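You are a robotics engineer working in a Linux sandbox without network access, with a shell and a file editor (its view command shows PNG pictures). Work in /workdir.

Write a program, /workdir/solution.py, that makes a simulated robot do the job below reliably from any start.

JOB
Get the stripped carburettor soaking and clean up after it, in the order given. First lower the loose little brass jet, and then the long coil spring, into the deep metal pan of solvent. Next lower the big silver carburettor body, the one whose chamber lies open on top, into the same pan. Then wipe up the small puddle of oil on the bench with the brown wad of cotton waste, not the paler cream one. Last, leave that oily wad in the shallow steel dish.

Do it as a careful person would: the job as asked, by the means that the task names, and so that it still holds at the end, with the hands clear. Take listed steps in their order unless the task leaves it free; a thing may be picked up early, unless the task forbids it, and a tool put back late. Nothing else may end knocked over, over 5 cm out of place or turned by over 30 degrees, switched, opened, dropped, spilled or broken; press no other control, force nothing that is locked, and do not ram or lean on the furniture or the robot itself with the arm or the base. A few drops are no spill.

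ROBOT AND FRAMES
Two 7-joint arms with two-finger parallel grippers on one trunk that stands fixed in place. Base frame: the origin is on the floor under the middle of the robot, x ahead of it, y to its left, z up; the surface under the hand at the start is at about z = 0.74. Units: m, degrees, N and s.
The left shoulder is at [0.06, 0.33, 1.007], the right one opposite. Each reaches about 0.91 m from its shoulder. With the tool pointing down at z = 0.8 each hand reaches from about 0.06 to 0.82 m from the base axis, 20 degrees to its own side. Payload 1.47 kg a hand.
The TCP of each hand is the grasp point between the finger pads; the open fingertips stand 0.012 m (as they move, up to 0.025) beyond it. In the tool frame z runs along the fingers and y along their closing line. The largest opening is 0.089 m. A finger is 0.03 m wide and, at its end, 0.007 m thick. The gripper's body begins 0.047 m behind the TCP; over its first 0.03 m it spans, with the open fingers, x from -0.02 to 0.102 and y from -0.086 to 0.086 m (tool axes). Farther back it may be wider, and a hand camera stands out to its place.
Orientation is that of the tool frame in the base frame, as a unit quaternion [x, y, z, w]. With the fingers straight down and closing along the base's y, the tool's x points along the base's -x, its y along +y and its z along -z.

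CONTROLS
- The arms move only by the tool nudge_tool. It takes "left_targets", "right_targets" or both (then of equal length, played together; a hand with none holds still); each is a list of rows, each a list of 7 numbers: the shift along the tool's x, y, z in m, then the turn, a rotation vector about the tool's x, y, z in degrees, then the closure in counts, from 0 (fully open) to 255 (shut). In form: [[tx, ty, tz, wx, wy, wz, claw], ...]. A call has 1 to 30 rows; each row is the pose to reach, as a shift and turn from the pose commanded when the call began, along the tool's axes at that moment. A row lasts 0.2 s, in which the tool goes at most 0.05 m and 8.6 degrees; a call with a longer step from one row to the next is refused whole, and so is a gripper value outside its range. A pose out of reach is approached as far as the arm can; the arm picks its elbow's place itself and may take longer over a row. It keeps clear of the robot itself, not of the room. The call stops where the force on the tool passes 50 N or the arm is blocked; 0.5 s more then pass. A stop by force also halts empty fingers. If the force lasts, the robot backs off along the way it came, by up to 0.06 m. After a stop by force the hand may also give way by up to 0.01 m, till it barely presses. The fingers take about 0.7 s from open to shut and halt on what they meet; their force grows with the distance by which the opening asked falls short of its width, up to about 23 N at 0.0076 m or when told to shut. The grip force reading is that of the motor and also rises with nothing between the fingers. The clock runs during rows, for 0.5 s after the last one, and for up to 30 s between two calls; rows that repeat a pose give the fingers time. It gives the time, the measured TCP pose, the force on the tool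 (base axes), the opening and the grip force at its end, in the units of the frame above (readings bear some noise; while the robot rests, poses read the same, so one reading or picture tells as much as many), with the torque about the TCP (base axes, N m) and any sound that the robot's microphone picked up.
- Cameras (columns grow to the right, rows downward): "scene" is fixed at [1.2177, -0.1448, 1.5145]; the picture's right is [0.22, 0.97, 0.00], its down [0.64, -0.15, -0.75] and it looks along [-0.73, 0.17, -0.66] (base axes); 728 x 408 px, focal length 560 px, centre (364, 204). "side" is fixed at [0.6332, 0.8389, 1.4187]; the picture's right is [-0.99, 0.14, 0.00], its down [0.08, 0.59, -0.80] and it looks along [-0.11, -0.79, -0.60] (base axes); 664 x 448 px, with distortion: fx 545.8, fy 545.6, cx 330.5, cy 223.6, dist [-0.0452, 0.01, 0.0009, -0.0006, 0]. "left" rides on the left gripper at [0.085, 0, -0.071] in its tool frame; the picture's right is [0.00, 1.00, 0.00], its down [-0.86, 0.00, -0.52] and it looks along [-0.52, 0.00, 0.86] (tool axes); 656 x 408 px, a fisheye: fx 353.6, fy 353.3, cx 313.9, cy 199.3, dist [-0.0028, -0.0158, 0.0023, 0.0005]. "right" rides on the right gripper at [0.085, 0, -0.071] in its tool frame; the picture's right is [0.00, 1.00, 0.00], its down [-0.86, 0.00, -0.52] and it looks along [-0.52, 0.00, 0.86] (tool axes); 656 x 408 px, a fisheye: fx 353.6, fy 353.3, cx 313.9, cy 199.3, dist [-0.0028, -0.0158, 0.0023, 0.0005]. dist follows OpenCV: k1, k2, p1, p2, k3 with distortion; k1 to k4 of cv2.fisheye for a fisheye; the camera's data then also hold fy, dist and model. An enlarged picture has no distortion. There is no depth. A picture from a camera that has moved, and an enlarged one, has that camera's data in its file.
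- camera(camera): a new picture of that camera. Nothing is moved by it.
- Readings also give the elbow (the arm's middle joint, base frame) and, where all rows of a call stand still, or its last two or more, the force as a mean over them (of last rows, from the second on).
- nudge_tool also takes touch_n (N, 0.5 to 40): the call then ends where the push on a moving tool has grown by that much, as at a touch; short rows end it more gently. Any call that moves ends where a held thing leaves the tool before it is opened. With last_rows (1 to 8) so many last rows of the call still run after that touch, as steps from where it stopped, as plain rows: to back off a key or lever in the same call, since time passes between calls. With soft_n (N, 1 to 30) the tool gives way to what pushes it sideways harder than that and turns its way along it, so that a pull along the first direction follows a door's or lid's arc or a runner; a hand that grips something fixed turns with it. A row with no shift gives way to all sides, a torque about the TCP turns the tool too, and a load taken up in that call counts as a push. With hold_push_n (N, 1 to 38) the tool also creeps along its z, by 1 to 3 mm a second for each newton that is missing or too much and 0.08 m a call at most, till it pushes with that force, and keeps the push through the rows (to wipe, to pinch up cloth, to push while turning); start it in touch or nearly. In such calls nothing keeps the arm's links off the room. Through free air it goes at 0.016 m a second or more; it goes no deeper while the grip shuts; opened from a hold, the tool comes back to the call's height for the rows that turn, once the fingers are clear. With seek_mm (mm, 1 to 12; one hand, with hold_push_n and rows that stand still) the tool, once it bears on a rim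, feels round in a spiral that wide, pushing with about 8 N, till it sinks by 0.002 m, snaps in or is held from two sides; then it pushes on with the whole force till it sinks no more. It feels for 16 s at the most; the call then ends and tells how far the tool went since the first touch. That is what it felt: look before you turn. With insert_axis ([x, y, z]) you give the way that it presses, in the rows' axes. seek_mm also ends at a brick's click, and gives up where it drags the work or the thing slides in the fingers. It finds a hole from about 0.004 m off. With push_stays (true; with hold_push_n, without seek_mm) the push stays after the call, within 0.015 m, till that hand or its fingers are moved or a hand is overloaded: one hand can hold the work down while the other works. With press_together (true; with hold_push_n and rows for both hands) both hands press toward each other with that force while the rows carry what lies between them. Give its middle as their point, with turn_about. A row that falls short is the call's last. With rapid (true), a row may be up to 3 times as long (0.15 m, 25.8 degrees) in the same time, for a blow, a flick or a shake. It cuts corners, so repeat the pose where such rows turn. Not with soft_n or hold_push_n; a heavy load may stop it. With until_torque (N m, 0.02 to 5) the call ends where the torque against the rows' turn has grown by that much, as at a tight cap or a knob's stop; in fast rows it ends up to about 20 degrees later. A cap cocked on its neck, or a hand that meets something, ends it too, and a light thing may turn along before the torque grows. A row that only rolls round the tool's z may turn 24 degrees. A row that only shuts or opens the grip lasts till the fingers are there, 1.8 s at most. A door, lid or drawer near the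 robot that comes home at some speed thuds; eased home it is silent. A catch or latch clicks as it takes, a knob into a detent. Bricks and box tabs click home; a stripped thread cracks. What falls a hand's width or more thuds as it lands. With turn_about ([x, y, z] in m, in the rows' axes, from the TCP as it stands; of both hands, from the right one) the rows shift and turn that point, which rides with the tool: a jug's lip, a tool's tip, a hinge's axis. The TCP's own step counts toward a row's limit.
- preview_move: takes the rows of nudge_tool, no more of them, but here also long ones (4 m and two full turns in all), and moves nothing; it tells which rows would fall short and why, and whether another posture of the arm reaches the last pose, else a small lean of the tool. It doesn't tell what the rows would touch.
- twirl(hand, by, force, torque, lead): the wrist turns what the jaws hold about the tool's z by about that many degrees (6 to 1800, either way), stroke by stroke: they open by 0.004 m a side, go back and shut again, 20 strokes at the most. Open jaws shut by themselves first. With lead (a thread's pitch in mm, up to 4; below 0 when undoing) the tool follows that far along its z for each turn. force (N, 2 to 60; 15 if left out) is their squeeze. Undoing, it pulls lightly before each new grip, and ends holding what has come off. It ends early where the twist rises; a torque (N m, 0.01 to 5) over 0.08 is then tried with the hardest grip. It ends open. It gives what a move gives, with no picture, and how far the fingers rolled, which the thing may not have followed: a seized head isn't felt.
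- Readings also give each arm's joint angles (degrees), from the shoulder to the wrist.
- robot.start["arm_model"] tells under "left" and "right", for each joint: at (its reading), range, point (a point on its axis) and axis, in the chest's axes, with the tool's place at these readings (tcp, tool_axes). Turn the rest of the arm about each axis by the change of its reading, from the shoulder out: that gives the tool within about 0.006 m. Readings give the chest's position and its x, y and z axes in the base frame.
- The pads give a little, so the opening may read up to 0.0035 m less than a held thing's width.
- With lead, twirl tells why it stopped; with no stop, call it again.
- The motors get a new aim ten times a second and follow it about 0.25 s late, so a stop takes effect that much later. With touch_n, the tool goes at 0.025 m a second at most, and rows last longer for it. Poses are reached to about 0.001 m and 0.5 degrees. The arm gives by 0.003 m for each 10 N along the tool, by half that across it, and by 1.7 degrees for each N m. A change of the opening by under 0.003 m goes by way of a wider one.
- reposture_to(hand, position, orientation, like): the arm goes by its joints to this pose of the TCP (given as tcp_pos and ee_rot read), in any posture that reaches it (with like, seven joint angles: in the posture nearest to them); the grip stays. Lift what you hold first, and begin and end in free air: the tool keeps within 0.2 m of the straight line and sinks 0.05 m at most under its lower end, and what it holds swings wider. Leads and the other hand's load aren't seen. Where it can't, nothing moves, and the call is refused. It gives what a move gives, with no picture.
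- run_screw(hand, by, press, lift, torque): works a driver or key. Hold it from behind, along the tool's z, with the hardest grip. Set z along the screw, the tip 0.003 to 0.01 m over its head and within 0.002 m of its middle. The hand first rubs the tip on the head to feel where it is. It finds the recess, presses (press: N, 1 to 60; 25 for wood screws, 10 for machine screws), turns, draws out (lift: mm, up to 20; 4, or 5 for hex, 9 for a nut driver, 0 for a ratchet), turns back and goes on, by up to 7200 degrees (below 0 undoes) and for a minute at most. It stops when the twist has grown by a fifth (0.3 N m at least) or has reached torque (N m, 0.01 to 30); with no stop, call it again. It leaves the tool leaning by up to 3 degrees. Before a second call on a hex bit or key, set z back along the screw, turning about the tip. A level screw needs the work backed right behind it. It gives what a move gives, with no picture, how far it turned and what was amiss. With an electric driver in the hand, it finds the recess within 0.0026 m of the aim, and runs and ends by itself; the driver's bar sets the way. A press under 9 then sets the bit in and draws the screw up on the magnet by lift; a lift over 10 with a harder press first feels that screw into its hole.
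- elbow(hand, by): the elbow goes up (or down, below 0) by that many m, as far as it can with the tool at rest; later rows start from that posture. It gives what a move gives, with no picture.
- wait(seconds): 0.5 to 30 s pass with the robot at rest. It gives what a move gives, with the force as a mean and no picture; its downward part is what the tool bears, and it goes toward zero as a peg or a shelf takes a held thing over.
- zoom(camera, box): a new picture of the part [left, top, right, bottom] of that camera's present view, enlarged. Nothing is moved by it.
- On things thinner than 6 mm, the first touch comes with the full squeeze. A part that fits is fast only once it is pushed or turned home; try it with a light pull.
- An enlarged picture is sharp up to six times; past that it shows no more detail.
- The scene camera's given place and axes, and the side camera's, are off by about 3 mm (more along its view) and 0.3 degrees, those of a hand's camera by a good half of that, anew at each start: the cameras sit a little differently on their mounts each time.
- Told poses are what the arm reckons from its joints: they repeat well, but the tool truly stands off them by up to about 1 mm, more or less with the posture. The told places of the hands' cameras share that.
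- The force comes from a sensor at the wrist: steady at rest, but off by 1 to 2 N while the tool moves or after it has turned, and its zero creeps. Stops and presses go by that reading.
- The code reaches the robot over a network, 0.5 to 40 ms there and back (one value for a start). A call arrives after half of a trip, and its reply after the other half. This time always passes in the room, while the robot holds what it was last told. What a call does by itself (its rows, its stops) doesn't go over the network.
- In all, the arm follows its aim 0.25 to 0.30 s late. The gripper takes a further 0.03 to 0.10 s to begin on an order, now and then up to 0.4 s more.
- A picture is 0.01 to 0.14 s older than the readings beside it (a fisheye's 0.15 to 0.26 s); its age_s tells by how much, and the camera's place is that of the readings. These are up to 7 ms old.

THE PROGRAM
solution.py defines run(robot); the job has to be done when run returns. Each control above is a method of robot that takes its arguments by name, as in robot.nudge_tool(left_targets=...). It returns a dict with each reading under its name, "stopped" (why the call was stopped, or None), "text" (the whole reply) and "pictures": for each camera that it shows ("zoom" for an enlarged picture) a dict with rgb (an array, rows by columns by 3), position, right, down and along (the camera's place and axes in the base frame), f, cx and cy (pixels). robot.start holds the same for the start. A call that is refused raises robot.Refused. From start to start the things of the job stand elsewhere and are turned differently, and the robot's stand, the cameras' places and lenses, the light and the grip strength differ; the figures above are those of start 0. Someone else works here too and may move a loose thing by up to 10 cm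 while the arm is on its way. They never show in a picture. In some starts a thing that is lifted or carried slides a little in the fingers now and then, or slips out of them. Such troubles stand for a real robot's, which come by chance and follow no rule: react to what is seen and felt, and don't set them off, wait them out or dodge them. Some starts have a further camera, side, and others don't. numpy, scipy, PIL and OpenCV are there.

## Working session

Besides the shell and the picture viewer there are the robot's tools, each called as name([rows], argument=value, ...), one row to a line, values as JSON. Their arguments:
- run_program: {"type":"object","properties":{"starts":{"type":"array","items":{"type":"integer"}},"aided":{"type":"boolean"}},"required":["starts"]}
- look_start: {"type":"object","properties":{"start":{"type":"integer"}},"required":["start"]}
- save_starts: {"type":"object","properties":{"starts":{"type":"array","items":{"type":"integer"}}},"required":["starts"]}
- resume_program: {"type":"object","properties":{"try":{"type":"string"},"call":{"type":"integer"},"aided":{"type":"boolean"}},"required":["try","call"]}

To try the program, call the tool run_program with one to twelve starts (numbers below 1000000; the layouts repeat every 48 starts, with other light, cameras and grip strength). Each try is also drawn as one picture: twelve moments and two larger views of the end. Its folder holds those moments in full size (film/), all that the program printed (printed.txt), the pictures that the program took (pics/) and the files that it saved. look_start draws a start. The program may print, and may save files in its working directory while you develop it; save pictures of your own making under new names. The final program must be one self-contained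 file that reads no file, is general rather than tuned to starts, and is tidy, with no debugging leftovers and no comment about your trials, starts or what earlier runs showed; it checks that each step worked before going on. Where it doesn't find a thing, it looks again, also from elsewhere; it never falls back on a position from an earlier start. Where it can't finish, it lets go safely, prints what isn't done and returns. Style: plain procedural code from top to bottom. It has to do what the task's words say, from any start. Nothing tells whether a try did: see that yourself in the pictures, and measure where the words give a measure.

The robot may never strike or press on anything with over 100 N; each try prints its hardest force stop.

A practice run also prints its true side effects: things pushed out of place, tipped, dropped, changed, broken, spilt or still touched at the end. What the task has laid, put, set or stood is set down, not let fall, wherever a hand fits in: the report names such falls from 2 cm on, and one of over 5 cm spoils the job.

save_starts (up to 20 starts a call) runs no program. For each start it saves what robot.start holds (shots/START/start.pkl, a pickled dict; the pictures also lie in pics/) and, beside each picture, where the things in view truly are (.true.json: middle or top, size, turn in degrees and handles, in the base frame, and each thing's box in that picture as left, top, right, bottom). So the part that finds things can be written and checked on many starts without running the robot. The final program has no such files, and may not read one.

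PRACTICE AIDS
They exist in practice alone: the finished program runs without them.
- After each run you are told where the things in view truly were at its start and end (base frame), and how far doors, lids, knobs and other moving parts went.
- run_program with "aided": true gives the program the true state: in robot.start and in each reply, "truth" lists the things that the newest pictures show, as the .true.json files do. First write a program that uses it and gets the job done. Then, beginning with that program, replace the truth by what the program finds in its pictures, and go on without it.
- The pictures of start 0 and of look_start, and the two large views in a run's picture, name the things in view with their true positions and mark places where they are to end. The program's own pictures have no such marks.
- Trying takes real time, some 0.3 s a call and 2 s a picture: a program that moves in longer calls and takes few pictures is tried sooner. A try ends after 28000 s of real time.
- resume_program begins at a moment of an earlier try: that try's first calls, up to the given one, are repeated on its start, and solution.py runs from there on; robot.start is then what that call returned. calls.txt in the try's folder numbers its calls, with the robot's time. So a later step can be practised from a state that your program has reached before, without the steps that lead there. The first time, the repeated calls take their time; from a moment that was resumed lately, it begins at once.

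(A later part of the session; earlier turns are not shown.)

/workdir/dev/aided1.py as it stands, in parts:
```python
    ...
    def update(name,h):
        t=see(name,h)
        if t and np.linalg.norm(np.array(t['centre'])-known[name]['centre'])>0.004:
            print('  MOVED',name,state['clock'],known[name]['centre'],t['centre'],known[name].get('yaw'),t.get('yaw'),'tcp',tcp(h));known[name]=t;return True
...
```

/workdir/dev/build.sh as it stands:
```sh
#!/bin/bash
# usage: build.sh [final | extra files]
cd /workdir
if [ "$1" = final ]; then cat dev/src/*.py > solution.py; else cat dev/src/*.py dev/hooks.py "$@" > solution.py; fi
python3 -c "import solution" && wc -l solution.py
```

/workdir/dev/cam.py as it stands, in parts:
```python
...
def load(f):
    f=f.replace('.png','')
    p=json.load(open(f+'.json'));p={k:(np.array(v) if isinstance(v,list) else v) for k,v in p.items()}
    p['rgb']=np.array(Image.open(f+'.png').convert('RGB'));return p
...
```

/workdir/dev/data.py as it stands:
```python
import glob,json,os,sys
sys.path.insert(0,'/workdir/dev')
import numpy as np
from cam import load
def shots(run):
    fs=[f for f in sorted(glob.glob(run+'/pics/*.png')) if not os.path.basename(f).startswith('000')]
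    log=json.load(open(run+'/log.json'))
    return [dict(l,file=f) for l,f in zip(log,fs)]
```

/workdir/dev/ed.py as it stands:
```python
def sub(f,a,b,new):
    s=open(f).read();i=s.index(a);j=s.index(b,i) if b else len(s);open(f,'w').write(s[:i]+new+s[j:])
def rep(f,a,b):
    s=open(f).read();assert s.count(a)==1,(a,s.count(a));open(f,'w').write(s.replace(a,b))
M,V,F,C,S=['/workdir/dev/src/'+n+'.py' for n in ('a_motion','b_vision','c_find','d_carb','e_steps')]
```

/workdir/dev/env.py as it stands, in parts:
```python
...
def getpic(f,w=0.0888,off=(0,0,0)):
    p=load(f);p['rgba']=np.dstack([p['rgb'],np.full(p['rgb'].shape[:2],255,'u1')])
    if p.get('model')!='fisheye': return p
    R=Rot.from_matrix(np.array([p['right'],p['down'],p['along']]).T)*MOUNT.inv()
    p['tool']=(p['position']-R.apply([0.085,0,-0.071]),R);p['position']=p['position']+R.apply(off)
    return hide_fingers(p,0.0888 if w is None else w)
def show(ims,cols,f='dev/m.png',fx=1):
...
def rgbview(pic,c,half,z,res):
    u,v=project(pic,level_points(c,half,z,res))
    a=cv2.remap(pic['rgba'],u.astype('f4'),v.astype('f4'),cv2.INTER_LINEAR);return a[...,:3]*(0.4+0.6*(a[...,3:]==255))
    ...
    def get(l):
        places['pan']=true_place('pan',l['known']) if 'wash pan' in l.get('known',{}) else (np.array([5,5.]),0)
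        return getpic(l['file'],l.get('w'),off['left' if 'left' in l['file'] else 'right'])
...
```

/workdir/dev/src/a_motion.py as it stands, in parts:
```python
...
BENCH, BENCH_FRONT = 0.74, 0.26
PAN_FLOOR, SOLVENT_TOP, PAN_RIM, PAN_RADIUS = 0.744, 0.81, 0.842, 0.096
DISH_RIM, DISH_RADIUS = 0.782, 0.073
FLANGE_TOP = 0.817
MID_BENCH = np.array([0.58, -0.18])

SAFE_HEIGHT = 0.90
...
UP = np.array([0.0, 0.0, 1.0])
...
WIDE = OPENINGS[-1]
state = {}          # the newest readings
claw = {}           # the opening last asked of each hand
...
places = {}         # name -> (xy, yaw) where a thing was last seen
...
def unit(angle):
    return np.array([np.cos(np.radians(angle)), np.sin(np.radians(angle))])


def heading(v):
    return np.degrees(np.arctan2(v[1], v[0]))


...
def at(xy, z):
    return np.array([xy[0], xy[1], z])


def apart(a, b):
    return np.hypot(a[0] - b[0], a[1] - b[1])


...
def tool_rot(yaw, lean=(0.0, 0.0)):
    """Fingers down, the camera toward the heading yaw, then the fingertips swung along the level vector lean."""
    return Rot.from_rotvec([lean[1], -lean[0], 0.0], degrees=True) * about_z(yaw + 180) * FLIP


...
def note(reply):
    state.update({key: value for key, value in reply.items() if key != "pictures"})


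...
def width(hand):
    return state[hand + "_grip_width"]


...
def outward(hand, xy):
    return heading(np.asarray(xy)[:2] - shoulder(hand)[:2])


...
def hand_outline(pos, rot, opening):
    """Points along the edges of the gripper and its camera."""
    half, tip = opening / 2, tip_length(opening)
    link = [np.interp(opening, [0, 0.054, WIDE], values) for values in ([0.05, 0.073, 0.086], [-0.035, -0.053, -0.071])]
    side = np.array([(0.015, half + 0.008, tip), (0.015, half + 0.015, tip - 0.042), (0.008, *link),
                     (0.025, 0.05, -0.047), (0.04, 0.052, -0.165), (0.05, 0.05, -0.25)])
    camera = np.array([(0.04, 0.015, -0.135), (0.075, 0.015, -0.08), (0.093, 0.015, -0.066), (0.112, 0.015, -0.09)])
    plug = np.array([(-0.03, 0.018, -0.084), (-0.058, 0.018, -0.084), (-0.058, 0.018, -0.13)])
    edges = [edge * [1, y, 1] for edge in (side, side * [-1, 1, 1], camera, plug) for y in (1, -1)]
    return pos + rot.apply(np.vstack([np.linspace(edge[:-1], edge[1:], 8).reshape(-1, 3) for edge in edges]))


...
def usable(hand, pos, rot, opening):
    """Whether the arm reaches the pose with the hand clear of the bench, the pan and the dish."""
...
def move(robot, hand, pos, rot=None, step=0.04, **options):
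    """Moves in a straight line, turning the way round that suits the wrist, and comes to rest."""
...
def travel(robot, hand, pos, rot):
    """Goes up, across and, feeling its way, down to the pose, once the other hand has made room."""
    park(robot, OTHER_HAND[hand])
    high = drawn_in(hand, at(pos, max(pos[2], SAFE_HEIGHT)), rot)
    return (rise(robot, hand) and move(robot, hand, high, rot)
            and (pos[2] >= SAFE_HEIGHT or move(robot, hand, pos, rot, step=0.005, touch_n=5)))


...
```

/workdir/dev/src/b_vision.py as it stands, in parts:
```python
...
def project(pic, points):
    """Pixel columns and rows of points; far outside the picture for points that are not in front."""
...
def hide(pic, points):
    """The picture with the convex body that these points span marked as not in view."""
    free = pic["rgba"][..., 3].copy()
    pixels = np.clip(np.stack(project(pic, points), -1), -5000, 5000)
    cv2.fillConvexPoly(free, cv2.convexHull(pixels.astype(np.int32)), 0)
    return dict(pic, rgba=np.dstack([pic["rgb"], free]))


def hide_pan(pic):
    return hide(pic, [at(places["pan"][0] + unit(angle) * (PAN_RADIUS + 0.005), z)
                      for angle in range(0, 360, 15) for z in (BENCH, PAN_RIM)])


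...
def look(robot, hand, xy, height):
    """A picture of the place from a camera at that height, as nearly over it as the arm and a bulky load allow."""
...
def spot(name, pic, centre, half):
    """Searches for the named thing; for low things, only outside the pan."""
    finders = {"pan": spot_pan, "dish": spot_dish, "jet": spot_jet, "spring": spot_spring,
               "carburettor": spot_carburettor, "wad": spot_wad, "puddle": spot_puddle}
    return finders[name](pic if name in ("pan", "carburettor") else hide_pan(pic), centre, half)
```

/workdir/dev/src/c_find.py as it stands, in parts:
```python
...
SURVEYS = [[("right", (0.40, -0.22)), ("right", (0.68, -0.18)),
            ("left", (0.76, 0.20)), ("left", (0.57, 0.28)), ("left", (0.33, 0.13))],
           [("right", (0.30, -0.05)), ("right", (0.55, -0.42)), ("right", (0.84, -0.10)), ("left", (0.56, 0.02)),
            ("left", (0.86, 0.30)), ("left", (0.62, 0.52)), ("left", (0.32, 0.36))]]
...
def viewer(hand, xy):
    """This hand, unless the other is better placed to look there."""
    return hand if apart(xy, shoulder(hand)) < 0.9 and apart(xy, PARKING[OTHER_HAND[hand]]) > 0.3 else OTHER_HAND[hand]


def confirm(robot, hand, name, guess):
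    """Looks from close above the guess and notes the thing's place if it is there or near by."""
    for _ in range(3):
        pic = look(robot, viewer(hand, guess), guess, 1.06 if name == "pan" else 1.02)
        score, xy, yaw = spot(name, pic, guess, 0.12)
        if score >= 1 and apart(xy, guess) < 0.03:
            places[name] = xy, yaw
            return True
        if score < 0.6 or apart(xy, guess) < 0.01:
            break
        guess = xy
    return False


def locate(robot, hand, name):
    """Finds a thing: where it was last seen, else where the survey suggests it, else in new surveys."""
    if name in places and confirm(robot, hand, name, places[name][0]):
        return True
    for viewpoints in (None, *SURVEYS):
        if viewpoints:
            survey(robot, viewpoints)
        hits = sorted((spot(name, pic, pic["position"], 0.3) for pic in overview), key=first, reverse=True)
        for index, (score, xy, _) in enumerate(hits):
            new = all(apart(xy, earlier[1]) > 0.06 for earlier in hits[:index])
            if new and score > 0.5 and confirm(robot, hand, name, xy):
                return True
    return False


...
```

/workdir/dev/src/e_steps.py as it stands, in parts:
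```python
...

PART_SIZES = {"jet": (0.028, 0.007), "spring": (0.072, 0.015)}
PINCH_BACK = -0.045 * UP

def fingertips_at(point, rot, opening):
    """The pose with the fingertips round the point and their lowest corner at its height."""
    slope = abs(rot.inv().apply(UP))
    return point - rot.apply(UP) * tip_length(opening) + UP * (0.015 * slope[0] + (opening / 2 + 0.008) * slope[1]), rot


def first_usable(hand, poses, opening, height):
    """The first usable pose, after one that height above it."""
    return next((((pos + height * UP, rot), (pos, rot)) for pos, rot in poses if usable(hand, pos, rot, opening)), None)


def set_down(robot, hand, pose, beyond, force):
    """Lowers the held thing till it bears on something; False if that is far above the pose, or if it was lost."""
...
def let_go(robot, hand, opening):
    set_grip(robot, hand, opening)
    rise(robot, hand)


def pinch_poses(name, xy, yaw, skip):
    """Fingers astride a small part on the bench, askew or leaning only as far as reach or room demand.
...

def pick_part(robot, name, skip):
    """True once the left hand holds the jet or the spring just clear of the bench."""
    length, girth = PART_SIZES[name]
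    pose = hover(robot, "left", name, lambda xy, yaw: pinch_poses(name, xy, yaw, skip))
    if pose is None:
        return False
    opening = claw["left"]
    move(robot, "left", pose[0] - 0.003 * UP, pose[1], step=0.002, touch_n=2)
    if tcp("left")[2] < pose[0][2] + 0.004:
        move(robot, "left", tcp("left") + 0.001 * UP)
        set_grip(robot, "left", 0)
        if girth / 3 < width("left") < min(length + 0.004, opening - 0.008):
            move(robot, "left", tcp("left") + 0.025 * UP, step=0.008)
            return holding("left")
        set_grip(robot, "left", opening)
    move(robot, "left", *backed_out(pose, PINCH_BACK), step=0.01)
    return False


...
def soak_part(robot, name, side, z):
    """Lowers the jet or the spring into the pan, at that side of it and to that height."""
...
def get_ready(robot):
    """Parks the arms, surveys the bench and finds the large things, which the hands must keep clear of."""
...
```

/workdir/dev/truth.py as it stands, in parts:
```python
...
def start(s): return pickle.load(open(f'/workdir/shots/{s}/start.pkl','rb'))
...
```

```bash
cd /workdir; cat > /tmp/t3.py <<'EOF'
exec(open('/workdir/dev/ed.py').read())
rep(M,'''    edges = [edge * [1, y, 1] for edge in (side, side * [-1, 1, 1], camera, plug) for y in (1, -1)]
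''','''    face = np.array([(0.025, 0.05, -0.047), (0.025, 0.0, -0.047), (0.04, 0.0, -0.165)])
    edges = [edge * [x, y, 1] for edge in (side, face) for x in (1, -1) for y in (1, -1)]
    edges += [edge * [1, y, 1] for edge in (camera, plug) for y in (1, -1)]
''')
EOF
python3 /tmp/t3.py; cat > /tmp/o3.py <<'EOF'
exec(open('dev/env.py').read())
import pickle
state.update(pickle.load(open(glob.glob('shots/*/start.pkl')[0],'rb')))
pan=np.array([0.6,0.28]);places['pan']=pan,0
t=time.time();n=0
for name in ('jet','spring'):
  L,G=PART_SIZES[name]
  for gap in (0.0,0.005,0.01,0.02,0.03,0.04):
    row=[]
    for rel in (0,20,45,70,90):   # angle to the tangent
        ok=0
        for a in (150,190,230,270):
            e=np.linspace(-L/2,L/2,9)[:,None]*unit(a+90+rel)
            r=0.09
            while np.linalg.norm(unit(a)*r+e,axis=1).min()<0.098+G/2+gap: r+=0.001
            ok+=pinch_poses(name,pan+unit(a)*r,a+90+rel,0) is not None;n+=1
        row.append(ok)
    print(name,gap,row)
print((time.time()-t)/n)
EOF
python3 /tmp/o3.py; cat dev/exp12.py
```

```text
jet 0.0 [0, 0, 0, 0, 0]
jet 0.005 [0, 0, 0, 0, 0]
jet 0.01 [0, 0, 0, 4, 4]
jet 0.02 [4, 4, 4, 4, 4]
jet 0.03 [4, 4, 4, 4, 4]
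jet 0.04 [4, 4, 4, 4, 4]
spring 0.0 [0, 4, 4, 4, 4]
spring 0.005 [0, 4, 4, 4, 4]
spring 0.01 [4, 4, 4, 4, 4]
spring 0.02 [4, 4, 4, 4, 4]
spring 0.03 [4, 4, 4, 4, 4]
spring 0.04 [4, 4, 4, 4, 4]
0.10385679205258687


# dev only: put the jet and the spring in awkward places and pick them up again
def dev_run(robot):
    note(robot.start); claw.update(left=WIDE, right=WIDE)
    assert get_ready(robot)
    locate(robot, 'left', 'puddle'); pud = places['puddle'][0]; pan = places['pan'][0]; carb = places['carburettor'][0]; dish = places['dish'][0]
    spots = [(pud, 20), (pud + [-0.035, 0], 90), (pan + unit(-150) * 0.125, -60), (pan + unit(-110) * 0.125, 70), (pan + unit(170) * 0.118, 0),
             (carb + unit(-140) * 0.085, 0), (dish + unit(60) * 0.095, 150), (pud + [-0.13, 0.02], 0)]
    for name, key in (('jet', 'main jet'), ('spring', 'slide spring')):
        for xy, yaw in [(None, None)] + spots[:8 if name == 'jet' else 7]:
            if xy is not None:
                if name == 'spring' and xy is not pud: xy = xy + unit(heading(xy - min((pan, carb, dish), key=lambda c: apart(c, xy)))) * 0.02
                poses = pinch_poses(name, xy, yaw, 0); claw['left'] = 0
                if poses is None: print(name, _f(xy), 'cannot place'); continue
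                travel(robot, 'left', *poses[0]); set_down(robot, 'left', poses[1], 0.003, 2); set_grip(robot, 'left', width('left') + 0.013)
                move(robot, 'left', *poses[0], step=0.01); places[name] = xy, 0
            t0 = state['clock']; ok = False
            for k in range(5):
                if not locate(robot, 'left', name): print('not found'); return
                c = known[key]['centre']
                if pick_part(robot, name, k // 2 * 3): ok = True; break
            print(name, c[:2], 'pan', round(apart(c, pan), 3), 'carb', round(apart(c, carb), 3), 'dish', round(apart(c, dish), 3), ok, k, round(state['clock'] - t0), width('left'))
            if not ok: return
        soak_part(robot, name, *(('jet', 0, PAN_FLOOR) if name == 'jet' else ('spring', 90, 0.778))[1:])
```

```bash
cd /workdir; python3 - <<'EOF'
exec(open('dev/env.py').read())
run='runs/037_start11'
L=shots(run);ims=[]
pan=np.array([0.574,0.175])
sel=[l for l in L if l['call'] in (77,82,91)]+[L[1]]
for l in sel:
    h='left' if 'left' in l['file'] else 'right'
    p=getpic(l['file'],l['w'],np.array(l['off'].get(h,[0,0,0]))/1000)
    im=cv2.resize(p['rgb'],None,fx=1.1,fy=1.1)
    for z,c in ((BENCH,(255,0,0)),(PAN_RIM,(0,255,0))):
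        u,v=project(p,[at(pan+unit(a)*PAN_RADIUS,z) for a in range(0,360,10)])
        for a,b in zip(u,v):
            if abs(a)<2000 and abs(b)<2000: cv2.circle(im,(int(a*1.1),int(b*1.1)),1,c,-1)
    ims.append(im)
show(ims,2)
EOF
```

```text
(no output)
```

View /workdir/dev/m.png

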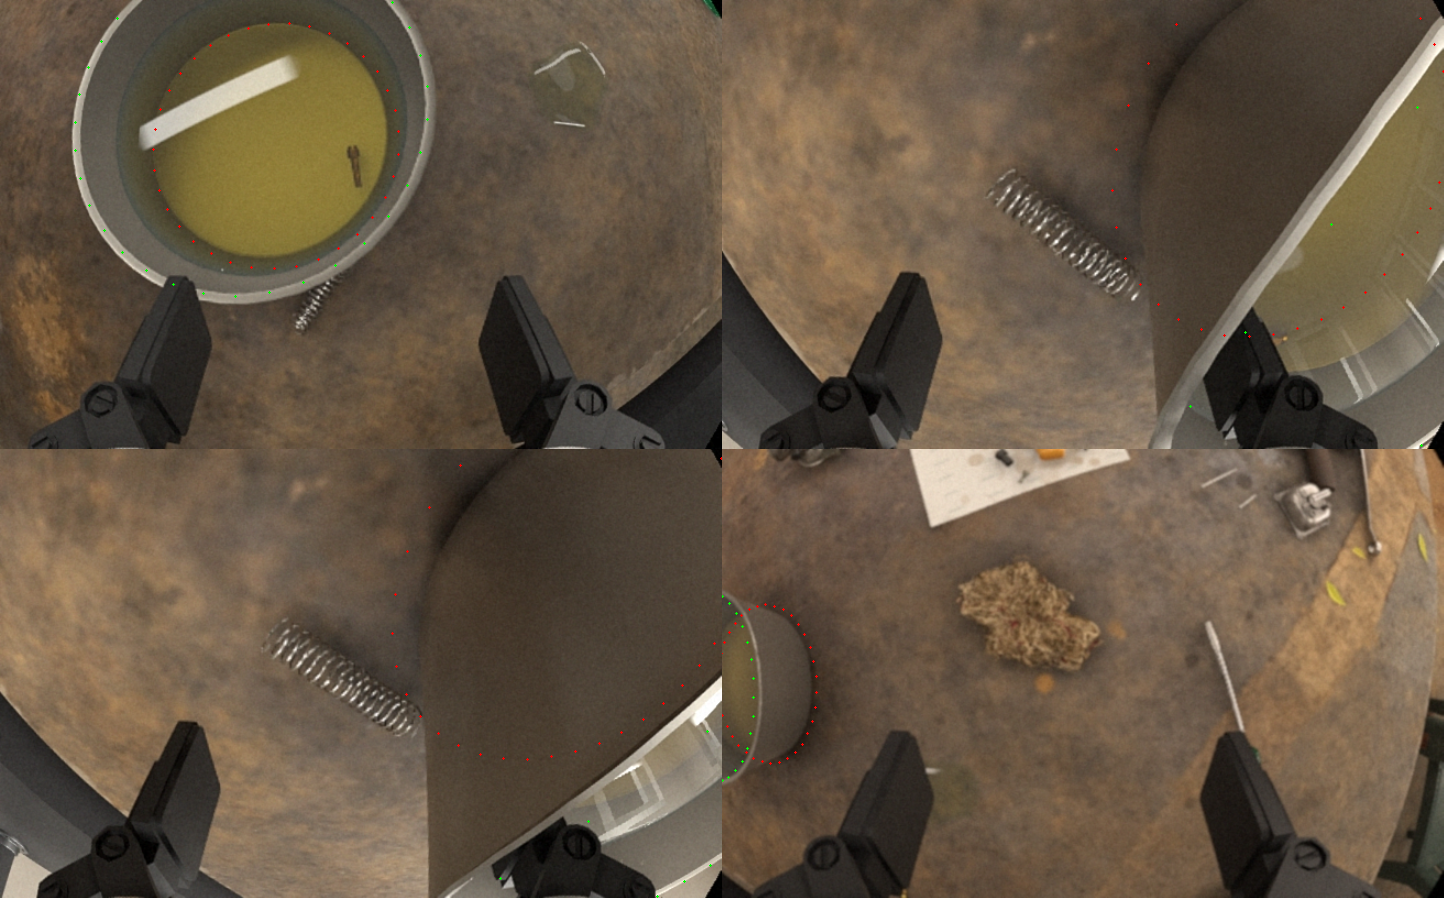

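```bash
cd /workdir; cat > /tmp/t4.py <<'EOF'
exec(open('/workdir/dev/ed.py').read())
rep(V,'''    return hide(pic, [at(places["pan"][0] + unit(angle) * (PAN_RADIUS + 0.005), z)
                      for angle in range(0, 360, 15) for z in (BENCH, PAN_RIM)])
''','''    circles = (PAN_RADIUS - 0.007, BENCH), (PAN_RADIUS + 0.006, PAN_RIM)
    return hide(pic, [at(places["pan"][0] + unit(angle) * r, z) for angle in range(0, 360, 15) for r, z in circles])
''')
rep(S,'''def pick_part(robot, name, skip):
    """True once the left hand holds the jet or the spring just clear of the bench."""
    length, girth = PART_SIZES[name]
''','''def ease_pan_away(robot, xy):
    """Slides the pan a little, by its rim, away from a part that lies too close to its wall to be gripped."""
    pan, out = places["pan"][0], outward("left", xy)
    way = at(unit(heading(pan - xy)), 0)
    poses = first_usable("left", (fingertips_at(at(pan, PAN_RIM - 0.022) - 0.135 * way, tool_rot(out, unit(out) * lean), 0)
                                  for lean in (0, 15, 30)), 0, 0)
    if poses:
        (pos, rot), claw["left"] = poses[1], 0
        if travel(robot, "left", pos, rot):
            move(robot, "left", pos + 0.056 * way, rot, step=0.002, touch_n=25)
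            move(robot, "left", pos, rot, step=0.01)
        locate(robot, "left", "pan")


def pick_part(robot, name, skip):
    """True once the left hand holds the jet or the spring just clear of the bench."""
    (length, girth), place = PART_SIZES[name], places[name][0]
    if apart(place, places["pan"][0]) < PAN_RADIUS + 0.025 and pinch_poses(name, *places[name], 0) is None:
        ease_pan_away(robot, place)
''')
EOF
python3 /tmp/t4.py; cat > dev/exp15.py <<'EOF'


# dev only: get the jet and the spring right against the pan's wall, then let the real code react
def dev_run(robot):
    note(robot.start); claw.update(left=WIDE, right=WIDE)
    rng = np.random.default_rng(int(abs(robot.start['left_tcp_pos'][0]) * 1e4) + SEED)
    assert get_ready(robot)
    for name, key, args in (('jet', 'main jet', (0, PAN_FLOOR)), ('spring', 'slide spring', (90, 0.778))):
        pan = places['pan'][0]
        assert locate(robot, 'left', name) and pick_part(robot, name, 0)
        for _ in range(50):
            a = rng.uniform(140, 290); xy, yaw = pan + unit(a) * (0.124 if name == 'jet' else 0.127), a + 90 + rng.uniform(-15, 15)
            poses = pinch_poses(name, xy, yaw, 0); claw['left'] = 0
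            if poses and apart(xy, places['carburettor'][0]) > 0.14: break
        P = [(fingertips_at(at(xy + unit(a) * 0.05, BENCH), tool_rot(y), 0.03)) for y in (yaw, yaw + 180)]
        pos, rot = next(p for p in P if usable('left', *p, 0.03))
        travel(robot, 'left', pos + 0.04 * UP, rot); set_down(robot, 'left', (pos, rot), 0.003, 2); let_go(robot, 'left', width('left') + 0.013)
        places[name] = xy + unit(a) * 0.05, 0
        for _ in range(4):
            if not locate(robot, 'left', name): print('not found'); break
            c = known[key]['centre']; d = apart(c, known['wash pan']['centre']); print(name, c, 'from pan', round(d, 3), known['wash pan']['centre'])
            if d < (0.098 if name == 'jet' else 0.103): break
            ease_pan_away(robot, 2 * places['pan'][0] - np.array(c[:2]))
        t0 = state['clock']; p0 = known['wash pan']['centre']
        print(name, soak_part(robot, name, *args), round(state['clock'] - t0), known[key]['centre'], 'pan', p0, known['wash pan']['centre'])
SEED = 0
EOF
dev/build.sh dev/exp15.py
```

```text
1329 solution.py
```

run_program(starts=[11,2,17,7], aided=true)

```text
start 11: the program ran to its end; ended at 564 s after 290 calls; force stops 0; side effects: wash pan was pushed out of place; picture: runs/038_start11/film.png
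truly, at the start (base frame, m): main jet middle [0.396, -0.06, 0.743], turned -90.0 degrees; wash pan middle [0.575, 0.175, 0.791], turned 13.0 degrees; slide spring middle [0.366, 0.077, 0.748], turned 151.0 degrees; stripped carburettor middle [0.89, 0.196, 0.785], turned -61.0 degrees; oily cotton waste middle [0.717, -0.134, 0.756]; steel parts dish middle [0.416, -0.456, 0.761], turned 165.0 degrees
truly, at the end (base frame, m): main jet middle [0.356, 0.132, 0.743], turned -146.0 degrees; wash pan middle [0.43, 0.183, 0.791], turned 16.0 degrees; slide spring middle [0.322, 0.232, 0.748], turned 77.0 degrees; stripped carburettor middle [0.89, 0.196, 0.785], turned -61.0 degrees; oily cotton waste middle [0.717, -0.134, 0.756]; steel parts dish middle [0.416, -0.456, 0.761], turned 165.0 degrees; big screwdriver middle [0.656, -0.361, 0.753], turned 33.0 degrees; pebble middle [0.562, 0.547, 0.742], turned -40.0 degrees
truly, parts that move: choke knob slides from 0 (shut) to 13 (open) mm: 0 at the start, 0 to 0 on the way, 0 at the end; idle screw turns from 0 (shut) to 540 (open) degrees: 180 at the start, 180 to 180 on the way, 180 at the end; throttle lever turns from 0 (shut) to 75 (open) degrees: -0 at the start, -0 to -0 on the way, -0 at the end
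jet [0.407, 0.143, 0.743] from pan 0.171 [0.575, 0.175, 0.791]
jet [0.407, 0.143, 0.743] from pan 0.14 [0.544, 0.17, 0.791]
jet [0.407, 0.143, 0.743] from pan 0.109 [0.514, 0.166, 0.791]
not found
jet False 103 [0.395, 0.141, 0.743] pan [0.483, 0.161, 0.791] [0.483, 0.161, 0.791]
spring [0.322, 0.232, 0.748] from pan 0.176 [0.483, 0.161, 0.791]
spring [0.322, 0.232, 0.748] from pan 0.147 [0.456, 0.172, 0.791]
not found
spring False 69 [0.322, 0.232, 0.748] pan [0.43, 0.183, 0.791] [0.43, 0.183, 0.791]

start 2: the program ran to its end; ended at 569 s after 295 calls; force stops 0; side effects: wash pan was pushed out of place; picture: runs/038_start2/film.png
truly, at the start (base frame, m): main jet middle [0.346, 0.04, 0.743], turned -90.0 degrees; wash pan middle [0.503, 0.485, 0.791], turned -163.0 degrees; slide spring middle [0.236, 0.216, 0.748], turned 60.0 degrees; stripped carburettor middle [0.69, 0.181, 0.785], turned 93.0 degrees; oily cotton waste middle [0.667, -0.034, 0.756]; steel parts dish middle [0.298, -0.125, 0.761], turned -52.0 degrees; pilot jet middle [0.689, 0.188, 0.823], turned 93.0 degrees; idle screw middle [0.712, 0.22, 0.819], turned to 180.0 degrees (shut 0.0, open 540.0); throttle lever middle [0.722, 0.208, 0.787], turned to -0.0 degrees (shut 0.0, open 75.0)
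truly, at the end (base frame, m): main jet middle [0.481, 0.212, 0.743], turned -93.0 degrees; wash pan middle [0.492, 0.333, 0.791], turned -162.0 degrees; slide spring middle [0.493, 0.367, 0.805], turned 110.0 degrees; stripped carburettor middle [0.69, 0.181, 0.785], turned 93.0 degrees; oily cotton waste middle [0.667, -0.034, 0.756]; steel parts dish middle [0.298, -0.125, 0.761], turned -52.0 degrees; pilot jet middle [0.689, 0.188, 0.823], turned 93.0 degrees; idle screw middle [0.712, 0.22, 0.819], turned to 180.0 degrees (shut 0.0, open 540.0); throttle lever middle [0.722, 0.208, 0.787], turned to -0.0 degrees (shut 0.0, open 75.0); big screwdriver middle [0.607, -0.261, 0.753], turned 33.0 degrees; choke knob middle [0.736, 0.177, 0.793], slid to 0.0 (shut 0.0, open 0.013); pebble middle [0.512, 0.647, 0.742], turned -40.0 degrees; sweet wrapper middle [0.533, 0.659, 0.74], its own corners [[0.511, 0.656, 0.74], [0.549, 0.645, 0.74], [0.555, 0.662, 0.74], [0.517, 0.674, 0.74]], 100% lying open
truly, parts that move: idle screw turns from 0 (shut) to 540 (open) degrees: 180 at the start, 180 to 180 on the way, 180 at the end; throttle lever turns from 0 (shut) to 75 (open) degrees: -0 at the start, -0 to -0 on the way, -0 at the end; choke knob slides from 0 (shut) to 13 (open) mm: 0 at the start, 0 to 0 on the way, 0 at the end
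jet [0.489, 0.314, 0.743] from pan 0.172 [0.503, 0.485, 0.791]
jet [0.489, 0.314, 0.743] from pan 0.142 [0.5, 0.456, 0.791]
jet [0.489, 0.314, 0.743] from pan 0.112 [0.496, 0.426, 0.791]
not found
jet False 86 [0.488, 0.306, 0.743] pan [0.494, 0.397, 0.791] [0.494, 0.397, 0.791]
spring [0.489, 0.22, 0.748] from pan 0.177 [0.494, 0.397, 0.791]
spring [0.489, 0.22, 0.748] from pan 0.145 [0.492, 0.365, 0.791]
spring [0.489, 0.22, 0.748] from pan 0.113 [0.49, 0.333, 0.791]
spring [0.488, 0.203, 0.748] from pan 0.099 [0.489, 0.302, 0.791]
spring True 92 [0.493, 0.367, 0.805] pan [0.489, 0.302, 0.791] [0.492, 0.333, 0.791]

start 17: the program ran to its end; ended at 609 s after 306 calls; force stops 0; side effects: wash pan was pushed out of place; picture: runs/038_start17/film.png
truly, at the start (base frame, m): main jet middle [0.396, -0.01, 0.743], turned -90.0 degrees; wash pan middle [0.583, 0.412, 0.791], turned -129.0 degrees; slide spring middle [0.463, 0.089, 0.748], turned -78.0 degrees; stripped carburettor middle [0.661, 0.149, 0.785], turned -146.0 degrees; oily cotton waste middle [0.717, -0.084, 0.756]; steel parts dish middle [0.403, -0.323, 0.761], turned -55.0 degrees; idle screw middle [0.616, 0.147, 0.819], turned to 180.0 degrees (shut 0.0, open 540.0); throttle lever middle [0.621, 0.162, 0.787], turned to -0.0 degrees (shut 0.0, open 75.0); choke knob middle [0.64, 0.19, 0.793], slid to 0.0 (shut 0.0, open 0.013)
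truly, at the end (base frame, m): main jet middle [0.401, 0.5, 0.743], turned -51.0 degrees; wash pan middle [0.425, 0.4, 0.791], turned -128.0 degrees; slide spring middle [0.351, 0.342, 0.748], turned -51.0 degrees; stripped carburettor middle [0.661, 0.149, 0.785], turned -146.0 degrees; oily cotton waste middle [0.717, -0.084, 0.756]; steel parts dish middle [0.403, -0.323, 0.761], turned -55.0 degrees; jet needle middle [0.92, -0.239, 0.741], turned -44.0 degrees; float pin middle [0.903, -0.274, 0.741], turned -37.0 degrees; float bowl middle [0.922, -0.346, 0.76], turned -48.0 degrees; short screwdriver middle [1.015, -0.263, 0.75], turned -90.0 degrees; bowl screw middle [0.91, -0.087, 0.743], turned 9.0 degrees; red thread middle [1.066, -0.252, 0.751]; twin float middle [0.904, -0.051, 0.749], turned -67.0 degrees; fallen leaf middle [0.902, -0.438, 0.741], turned -95.0 degrees; bowl screw middle [0.86, -0.039, 0.743], turned 72.0 degrees; diaphragm cover middle [0.964, -0.04, 0.749], turned -80.0 degrees
truly, parts that move: idle screw turns from 0 (shut) to 540 (open) degrees: 180 at the start, 180 to 180 on the way, 180 at the end; throttle lever turns from 0 (shut) to 75 (open) degrees: -0 at the start, -0 to -0 on the way, -0 at the end; choke knob slides from 0 (shut) to 13 (open) mm: 0 at the start, 0 to 0 on the way, 0 at the end; choke lever turns from 0 (shut) to 80 (open) degrees: 0 at the start, 0 to 0 on the way, 0 at the end
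jet [0.425, 0.49, 0.743] from pan 0.176 [0.583, 0.412, 0.791]
jet [0.425, 0.49, 0.743] from pan 0.143 [0.554, 0.429, 0.791]
jet [0.425, 0.49, 0.743] from pan 0.111 [0.526, 0.445, 0.791]
not found
jet False 95 [0.418, 0.494, 0.743] pan [0.501, 0.459, 0.791] [0.501, 0.459, 0.791]
spring [0.36, 0.35, 0.748] from pan 0.178 [0.501, 0.459, 0.791]
spring [0.36, 0.35, 0.748] from pan 0.146 [0.475, 0.44, 0.791]
spring [0.36, 0.35, 0.748] from pan 0.115 [0.45, 0.422, 0.791]
not found
spring False 77 [0.351, 0.342, 0.748] pan [0.425, 0.4, 0.791] [0.425, 0.4, 0.791]

start 7: the program ran to its end; ended at 592 s after 297 calls; force stops 0; side effects: wash pan was pushed out of place; picture: runs/038_start7/film.png
truly, at the start (base frame, m): main jet middle [0.396, -0.01, 0.743], turned -90.0 degrees; wash pan middle [0.677, 0.377, 0.791], turned 61.0 degrees; slide spring middle [0.35, 0.204, 0.748], turned 90.0 degrees; stripped carburettor middle [0.892, 0.249, 0.785], turned 113.0 degrees; oily cotton waste middle [0.717, -0.084, 0.756]; steel parts dish middle [0.356, -0.169, 0.761], turned 92.0 degrees
truly, at the end (base frame, m): main jet middle [0.672, 0.196, 0.743], turned -86.0 degrees; wash pan middle [0.589, 0.332, 0.791], turned 60.0 degrees; slide spring middle [0.503, 0.373, 0.748], turned 62.0 degrees; stripped carburettor middle [0.892, 0.249, 0.785], turned 113.0 degrees; oily cotton waste middle [0.717, -0.084, 0.756]; steel parts dish middle [0.356, -0.169, 0.761], turned 92.0 degrees; pebble middle [0.562, 0.597, 0.742], turned -40.0 degrees; sweet wrapper middle [0.583, 0.609, 0.74], its own corners [[0.561, 0.606, 0.74], [0.599, 0.595, 0.74], [0.605, 0.612, 0.74], [0.567, 0.624, 0.74]], 100% lying open; big screwdriver middle [0.657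, -0.311, 0.753], turned 33.0 degrees; fallen leaf middle [0.305, 0.692, 0.742], turned -125.0 degrees; pilot jet middle [0.89, 0.256, 0.823], turned 113.0 degrees
truly, parts that move: idle screw turns from 0 (shut) to 540 (open) degrees: 180 at the start, 180 to 180 on the way, 180 at the end; throttle lever turns from 0 (shut) to 75 (open) degrees: -0 at the start, -0 to -0 on the way, -0 at the end; choke knob slides from 0 (shut) to 13 (open) mm: 0 at the start, 0 to 0 on the way, 0 at the end
jet [0.672, 0.202, 0.743] from pan 0.175 [0.677, 0.377, 0.791]
jet [0.672, 0.202, 0.743] from pan 0.143 [0.677, 0.345, 0.791]
jet [0.672, 0.202, 0.743] from pan 0.114 [0.679, 0.316, 0.791]
not found
jet False 93 [0.672, 0.196, 0.743] pan [0.679, 0.285, 0.791] [0.679, 0.285, 0.791]
spring [0.522, 0.364, 0.748] from pan 0.176 [0.679, 0.285, 0.791]
spring [0.522, 0.364, 0.748] from pan 0.142 [0.649, 0.301, 0.791]
spring [0.522, 0.364, 0.748] from pan 0.108 [0.619, 0.317, 0.791]
not found
spring False 76 [0.503, 0.373, 0.748] pan [0.589, 0.332, 0.791] [0.589, 0.332, 0.791]
```

```bash
cd /workdir; python3 - <<'EOF'
exec(open('dev/env.py').read())
ims=[]
for run in sorted(glob.glob('runs/038_*')):
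    L=shots(run)
    for name,key in (('jet','main jet'),('spring','slide spring')):
        n=0
        for l in L:
            K=l['known']
            if key not in K or 'confirm' not in l['tag'] or 'ease' in l['tag']: continue
            c=np.array(K[key]['centre']);pan=np.array(K['wash pan']['centre'][:2])
            if not 0.088<apart(c,pan)<0.105 or c[2]>0.75: continue
            h='left' if 'left' in l['file'] else 'right'
            p=getpic(l['file'],l['w'],np.array(l['off'][h])/1000)
            if apart(p['position'],c)>0.05: continue
            places['pan']=pan,0
            s=spot(name,p,c,0.12);print(run,name,l['call'],round(apart(c,pan),3),'cam',round(apart(p['position'],pan),3),round(s[0],2),(s[1]-c[:2]).round(3))
            ims.append(rgbview(hide_pan(p),c,0.06,BENCH+0.004,0.0004)*1.4);break
show(ims,4)
EOF
```

```text
runs/038_start11 jet 81 0.09 cam 0.077 0.19 [-0.044  0.045]
runs/038_start17 jet 77 0.09 cam 0.084 0.26 [-0.004  0.057]
runs/038_start2 jet 81 0.091 cam 0.083 0.15 [-0.063 -0.061]
runs/038_start2 spring 233 0.099 cam 0.083 0.04 [-0.014 -0.12 ]
runs/038_start7 jet 81 0.089 cam 0.083 0.1 [-0.089 -0.06 ]
runs/038_start7 spring 227 0.095 cam 0.077 0.04 [-0.038 -0.076]
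```

```bash
cd /workdir; cat > /tmp/o4.py <<'EOF'
exec(open('dev/env.py').read())
ims=[]
for run in sorted(glob.glob('runs/038_*')):
    L=shots(run)
    for name,key in (('jet','main jet'),('spring','slide spring')):
        n=0;got=[]
        for l in L:
            K=l['known']
            if key not in K or 'ease' in l['tag']: continue
            c=np.array(K[key]['centre']);pan=np.array(K['wash pan']['centre'][:2])
            if not 0.088<apart(c,pan)<0.105 or c[2]>0.75: continue
            h='left' if 'left' in l['file'] else 'right'
            p=getpic(l['file'],l['w'],np.array(l['off'][h])/1000)
            out=(p['position'][:2]-pan)@(c[:2]-pan)/apart(c,pan)
            if out<0.1 or apart(p['position'],c)>0.35: continue
            places['pan']=pan,0
            s=spot(name,p,c,0.03);s2=spot(name,p,p['position'],0.3)
            got.append((s[0],f"{run} {name} {l['call']} {l['tag'][-12:]} {apart(c,pan):.3f} out {out:.3f} d {apart(p['position'],c):.2f} s {s[0]:.2f} {(s[1]-c[:2]).round(3)} wide {s2[0]:.2f} {apart(s2[1],c):.3f}",rgbview(hide_pan(p),c,0.06,BENCH+0.004,0.0004)*1.4))
        for g in sorted(got,key=first)[-2:]: print(g[1]);ims.append(g[2])
show(ims,4)
EOF
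python3 /tmp/o4.py
```

```text
runs/038_start11 jet 104 survey 0.090 out 0.226 d 0.22 s 1.08 [-0.003 -0.002] wide 1.05 0.004
runs/038_start11 jet 158 survey 0.090 out 0.224 d 0.21 s 1.23 [-0.003  0.   ] wide 1.20 0.003
runs/038_start17 spring 257 survey 0.094 out 0.234 d 0.23 s 0.00 [-0.024  0.008] wide 0.21 0.333
runs/038_start17 spring 287 survey 0.094 out 0.234 d 0.23 s 0.00 [-0.01   0.004] wide 0.21 0.331
runs/038_start2 jet 209 confirm>look 0.090 out 0.145 d 0.06 s 1.07 [-0.001  0.   ] wide 0.93 0.002
runs/038_start2 jet 197 confirm>look 0.091 out 0.178 d 0.09 s 1.24 [-0.002  0.   ] wide 1.04 0.001
runs/038_start2 spring 251 confirm>look 0.099 out 0.103 d 0.01 s 1.72 [-0.002 -0.004] wide 1.71 0.005
runs/038_start2 spring 247 survey 0.099 out 0.190 d 0.16 s 1.90 [0.002 0.   ] wide 1.90 0.003
runs/038_start7 jet 118 confirm>look 0.089 out 0.357 d 0.32 s 1.65 [ 0.    -0.005] wide 1.28 0.004
runs/038_start7 jet 128 confirm>look 0.089 out 0.358 d 0.32 s 1.67 [ 0.001 -0.006] wide 1.37 0.006
runs/038_start7 spring 259 survey 0.095 out 0.174 d 0.09 s 2.18 [-0.002 -0.002] wide 2.18 0.002
runs/038_start7 spring 295 survey 0.095 out 0.173 d 0.09 s 2.24 [-0.002 -0.002] wide 2.25 0.001
```

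View /workdir/dev/m.png

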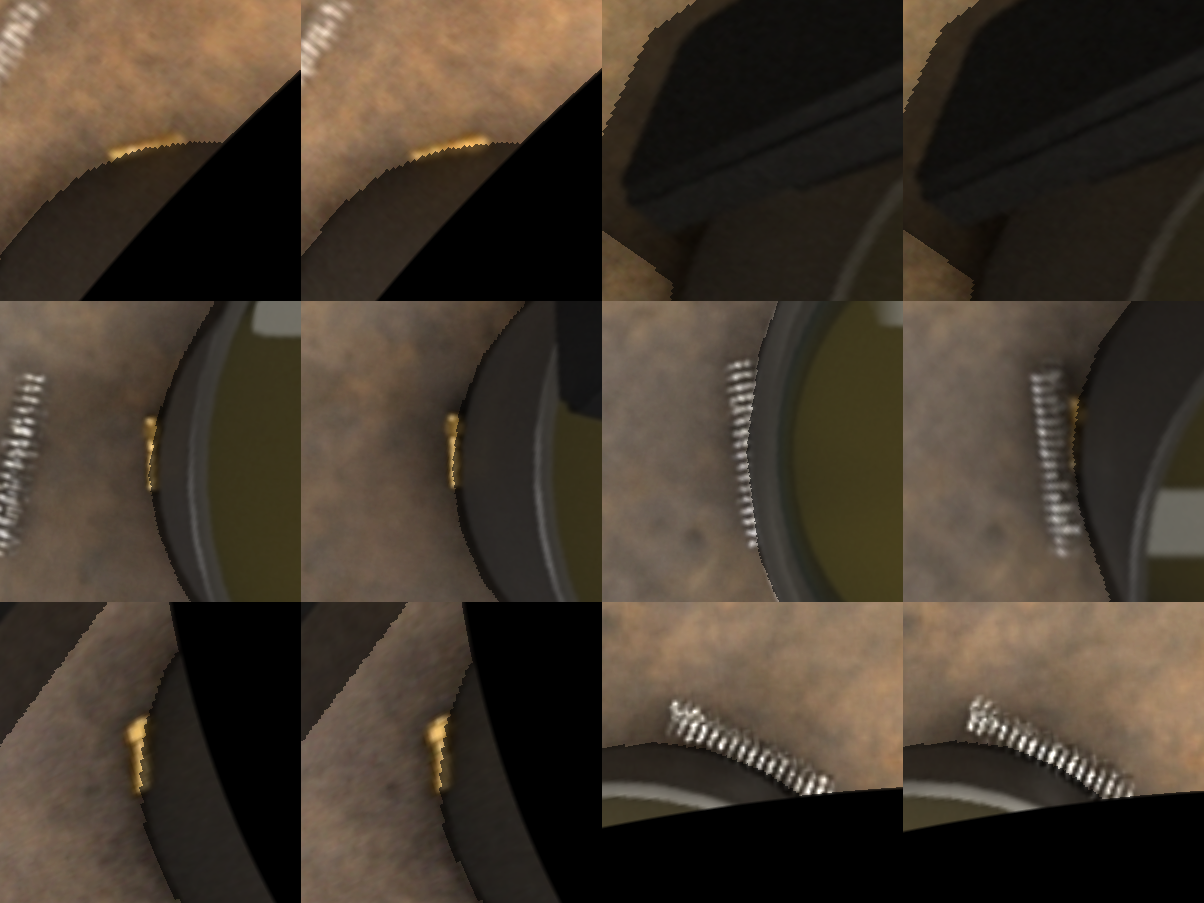

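```bash
cd /workdir; cat > /tmp/t5.py <<'EOF'
exec(open('/workdir/dev/ed.py').read())
rep(V,'circles = (PAN_RADIUS - 0.007, BENCH)','circles = (PAN_RADIUS - 0.013, BENCH)')
rep(F,'''def confirm(robot, hand, name, guess):
    """Looks from close above the guess and notes the thing's place if it is there or near by."""
    for _ in range(3):
        pic = look(robot, viewer(hand, guess), guess, 1.06 if name == "pan" else 1.02)
''','''def vantage(name, xy):
    """The place to look down from: over the thing, or farther out if the pan's rim would hide it."""
    if name in PART_SIZES and apart(xy, places["pan"][0]) < 0.16:
        return places["pan"][0] + unit(heading(xy - places["pan"][0])) * 0.16
    return xy


def confirm(robot, hand, name, guess):
    """Looks from close above the guess and notes the thing's place if it is there or near by."""
    for _ in range(3):
        pic = look(robot, viewer(hand, guess), vantage(name, guess), 1.06 if name == "pan" else 1.02)
''')
rep(F,'''    for viewpoints in (None, *SURVEYS):
''','''    round_pan = [("left", places["pan"][0] + unit(angle) * 0.2) for angle in range(0, 360, 60) if name in PART_SIZES]
    for viewpoints in (None, *SURVEYS, *[round_pan] * bool(round_pan)):
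''')
rep(F,'''    round_pan = [("left", places["pan"][0] + unit(angle) * 0.2) for angle in range(0, 360, 60) if name in PART_SIZES]
    for viewpoints in (None, *SURVEYS, *[round_pan] * bool(round_pan)):
''','''    rounds = [None, *SURVEYS]
    if name in PART_SIZES:
        rounds.append([("left", places["pan"][0] + unit(angle) * 0.2) for angle in range(0, 360, 60)])
    for viewpoints in rounds:
''')
rep(S,'''PART_SIZES = {"jet": (0.028, 0.007), "spring": (0.072, 0.015)}
''','')
rep(M,'''FLANGE_TOP = 0.817
''','''FLANGE_TOP = 0.817
PART_SIZES = {"jet": (0.028, 0.007), "spring": (0.072, 0.015)}
''')
sub(S,'def ease_pan_away','def pick_part','''def ease_pan_away(robot, xy):
    """Slides the pan a little, by its rim, away from a part that lies too close to its wall to be gripped."""
    pan, out = places["pan"][0], outward("left", xy)
    way, slide = at(unit(heading(pan - xy)), 0), min(0.04, PAN_RADIUS + 0.034 - apart(xy, pan))
    beside = at(pan, PAN_RIM - 0.022) - (PAN_RADIUS + 0.039) * way
    leaning = (fingertips_at(beside, tool_rot(out, unit(out) * lean), 0) for lean in (0, 15, 30))
    poses = first_usable("left", leaning, 0, 0)
    if poses:
        (pos, rot), claw["left"] = poses[1], 0
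        if travel(robot, "left", pos, rot):
            move(robot, "left", pos + (0.025 + slide) * way, rot, step=0.002, touch_n=25)
            move(robot, "left", pos, rot, step=0.01)
        locate(robot, "left", "pan")


''')
EOF
python3 /tmp/t5.py; python3 /tmp/o4.py; python3 - <<'EOF'
s=open('/workdir/dev/exp15.py').read()
s=s.replace("""            ease_pan_away(robot, 2 * places['pan'][0] - np.array(c[:2]))
""","""            u = unit(heading(places['pan'][0] - c[:2]))
            ease_pan_away(robot, places['pan'][0] + u * (0.13 - min(0.04, d - 0.085)))
            if d < 0.125: break
        places[name] = places['pan'][0] + unit(a + rng.uniform(-40, 40)) * rng.uniform(0.06, 0.18), 0
        robot.camera(camera='left'); print('  now', known[key]['centre'], known['wash pan']['centre'])
""")
open('/workdir/dev/exp15.py','w').write(s)
EOF
dev/build.sh dev/exp15.py
```

```text
runs/038_start11 jet 158 survey 0.090 out 0.224 d 0.21 s 1.52 [ 0.    -0.001] wide 1.53 0.000
runs/038_start11 jet 183 confirm>look 0.090 out 0.131 d 0.07 s 1.56 [ 0.002 -0.001] wide 1.43 0.002
runs/038_start17 spring 287 survey 0.094 out 0.234 d 0.23 s 0.00 [-0.01   0.008] wide 0.21 0.331
runs/038_start17 spring 257 survey 0.094 out 0.234 d 0.23 s 0.00 [-0.028  0.01 ] wide 0.21 0.333
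runs/038_start2 jet 197 confirm>look 0.091 out 0.178 d 0.09 s 1.70 [-0.001  0.002] wide 1.60 0.001
runs/038_start2 jet 209 confirm>look 0.090 out 0.145 d 0.06 s 1.70 [0.    0.001] wide 1.53 0.000
runs/038_start2 spring 251 confirm>look 0.099 out 0.103 d 0.01 s 1.72 [-0.002 -0.004] wide 1.71 0.005
runs/038_start2 spring 247 survey 0.099 out 0.190 d 0.16 s 1.87 [0.002 0.   ] wide 1.86 0.003
runs/038_start7 jet 157 survey 0.089 out 0.271 d 0.21 s 1.66 [-0.001 -0.002] wide 1.63 0.002
runs/038_start7 jet 118 confirm>look 0.089 out 0.357 d 0.32 s 1.67 [ 0.    -0.003] wide 1.53 0.002
runs/038_start7 spring 259 survey 0.095 out 0.174 d 0.09 s 2.29 [ 0.    -0.002] wide 2.29 0.003
runs/038_start7 spring 295 survey 0.095 out 0.173 d 0.09 s 2.44 [ 0.    -0.002] wide 2.44 0.003
1344 solution.py
```

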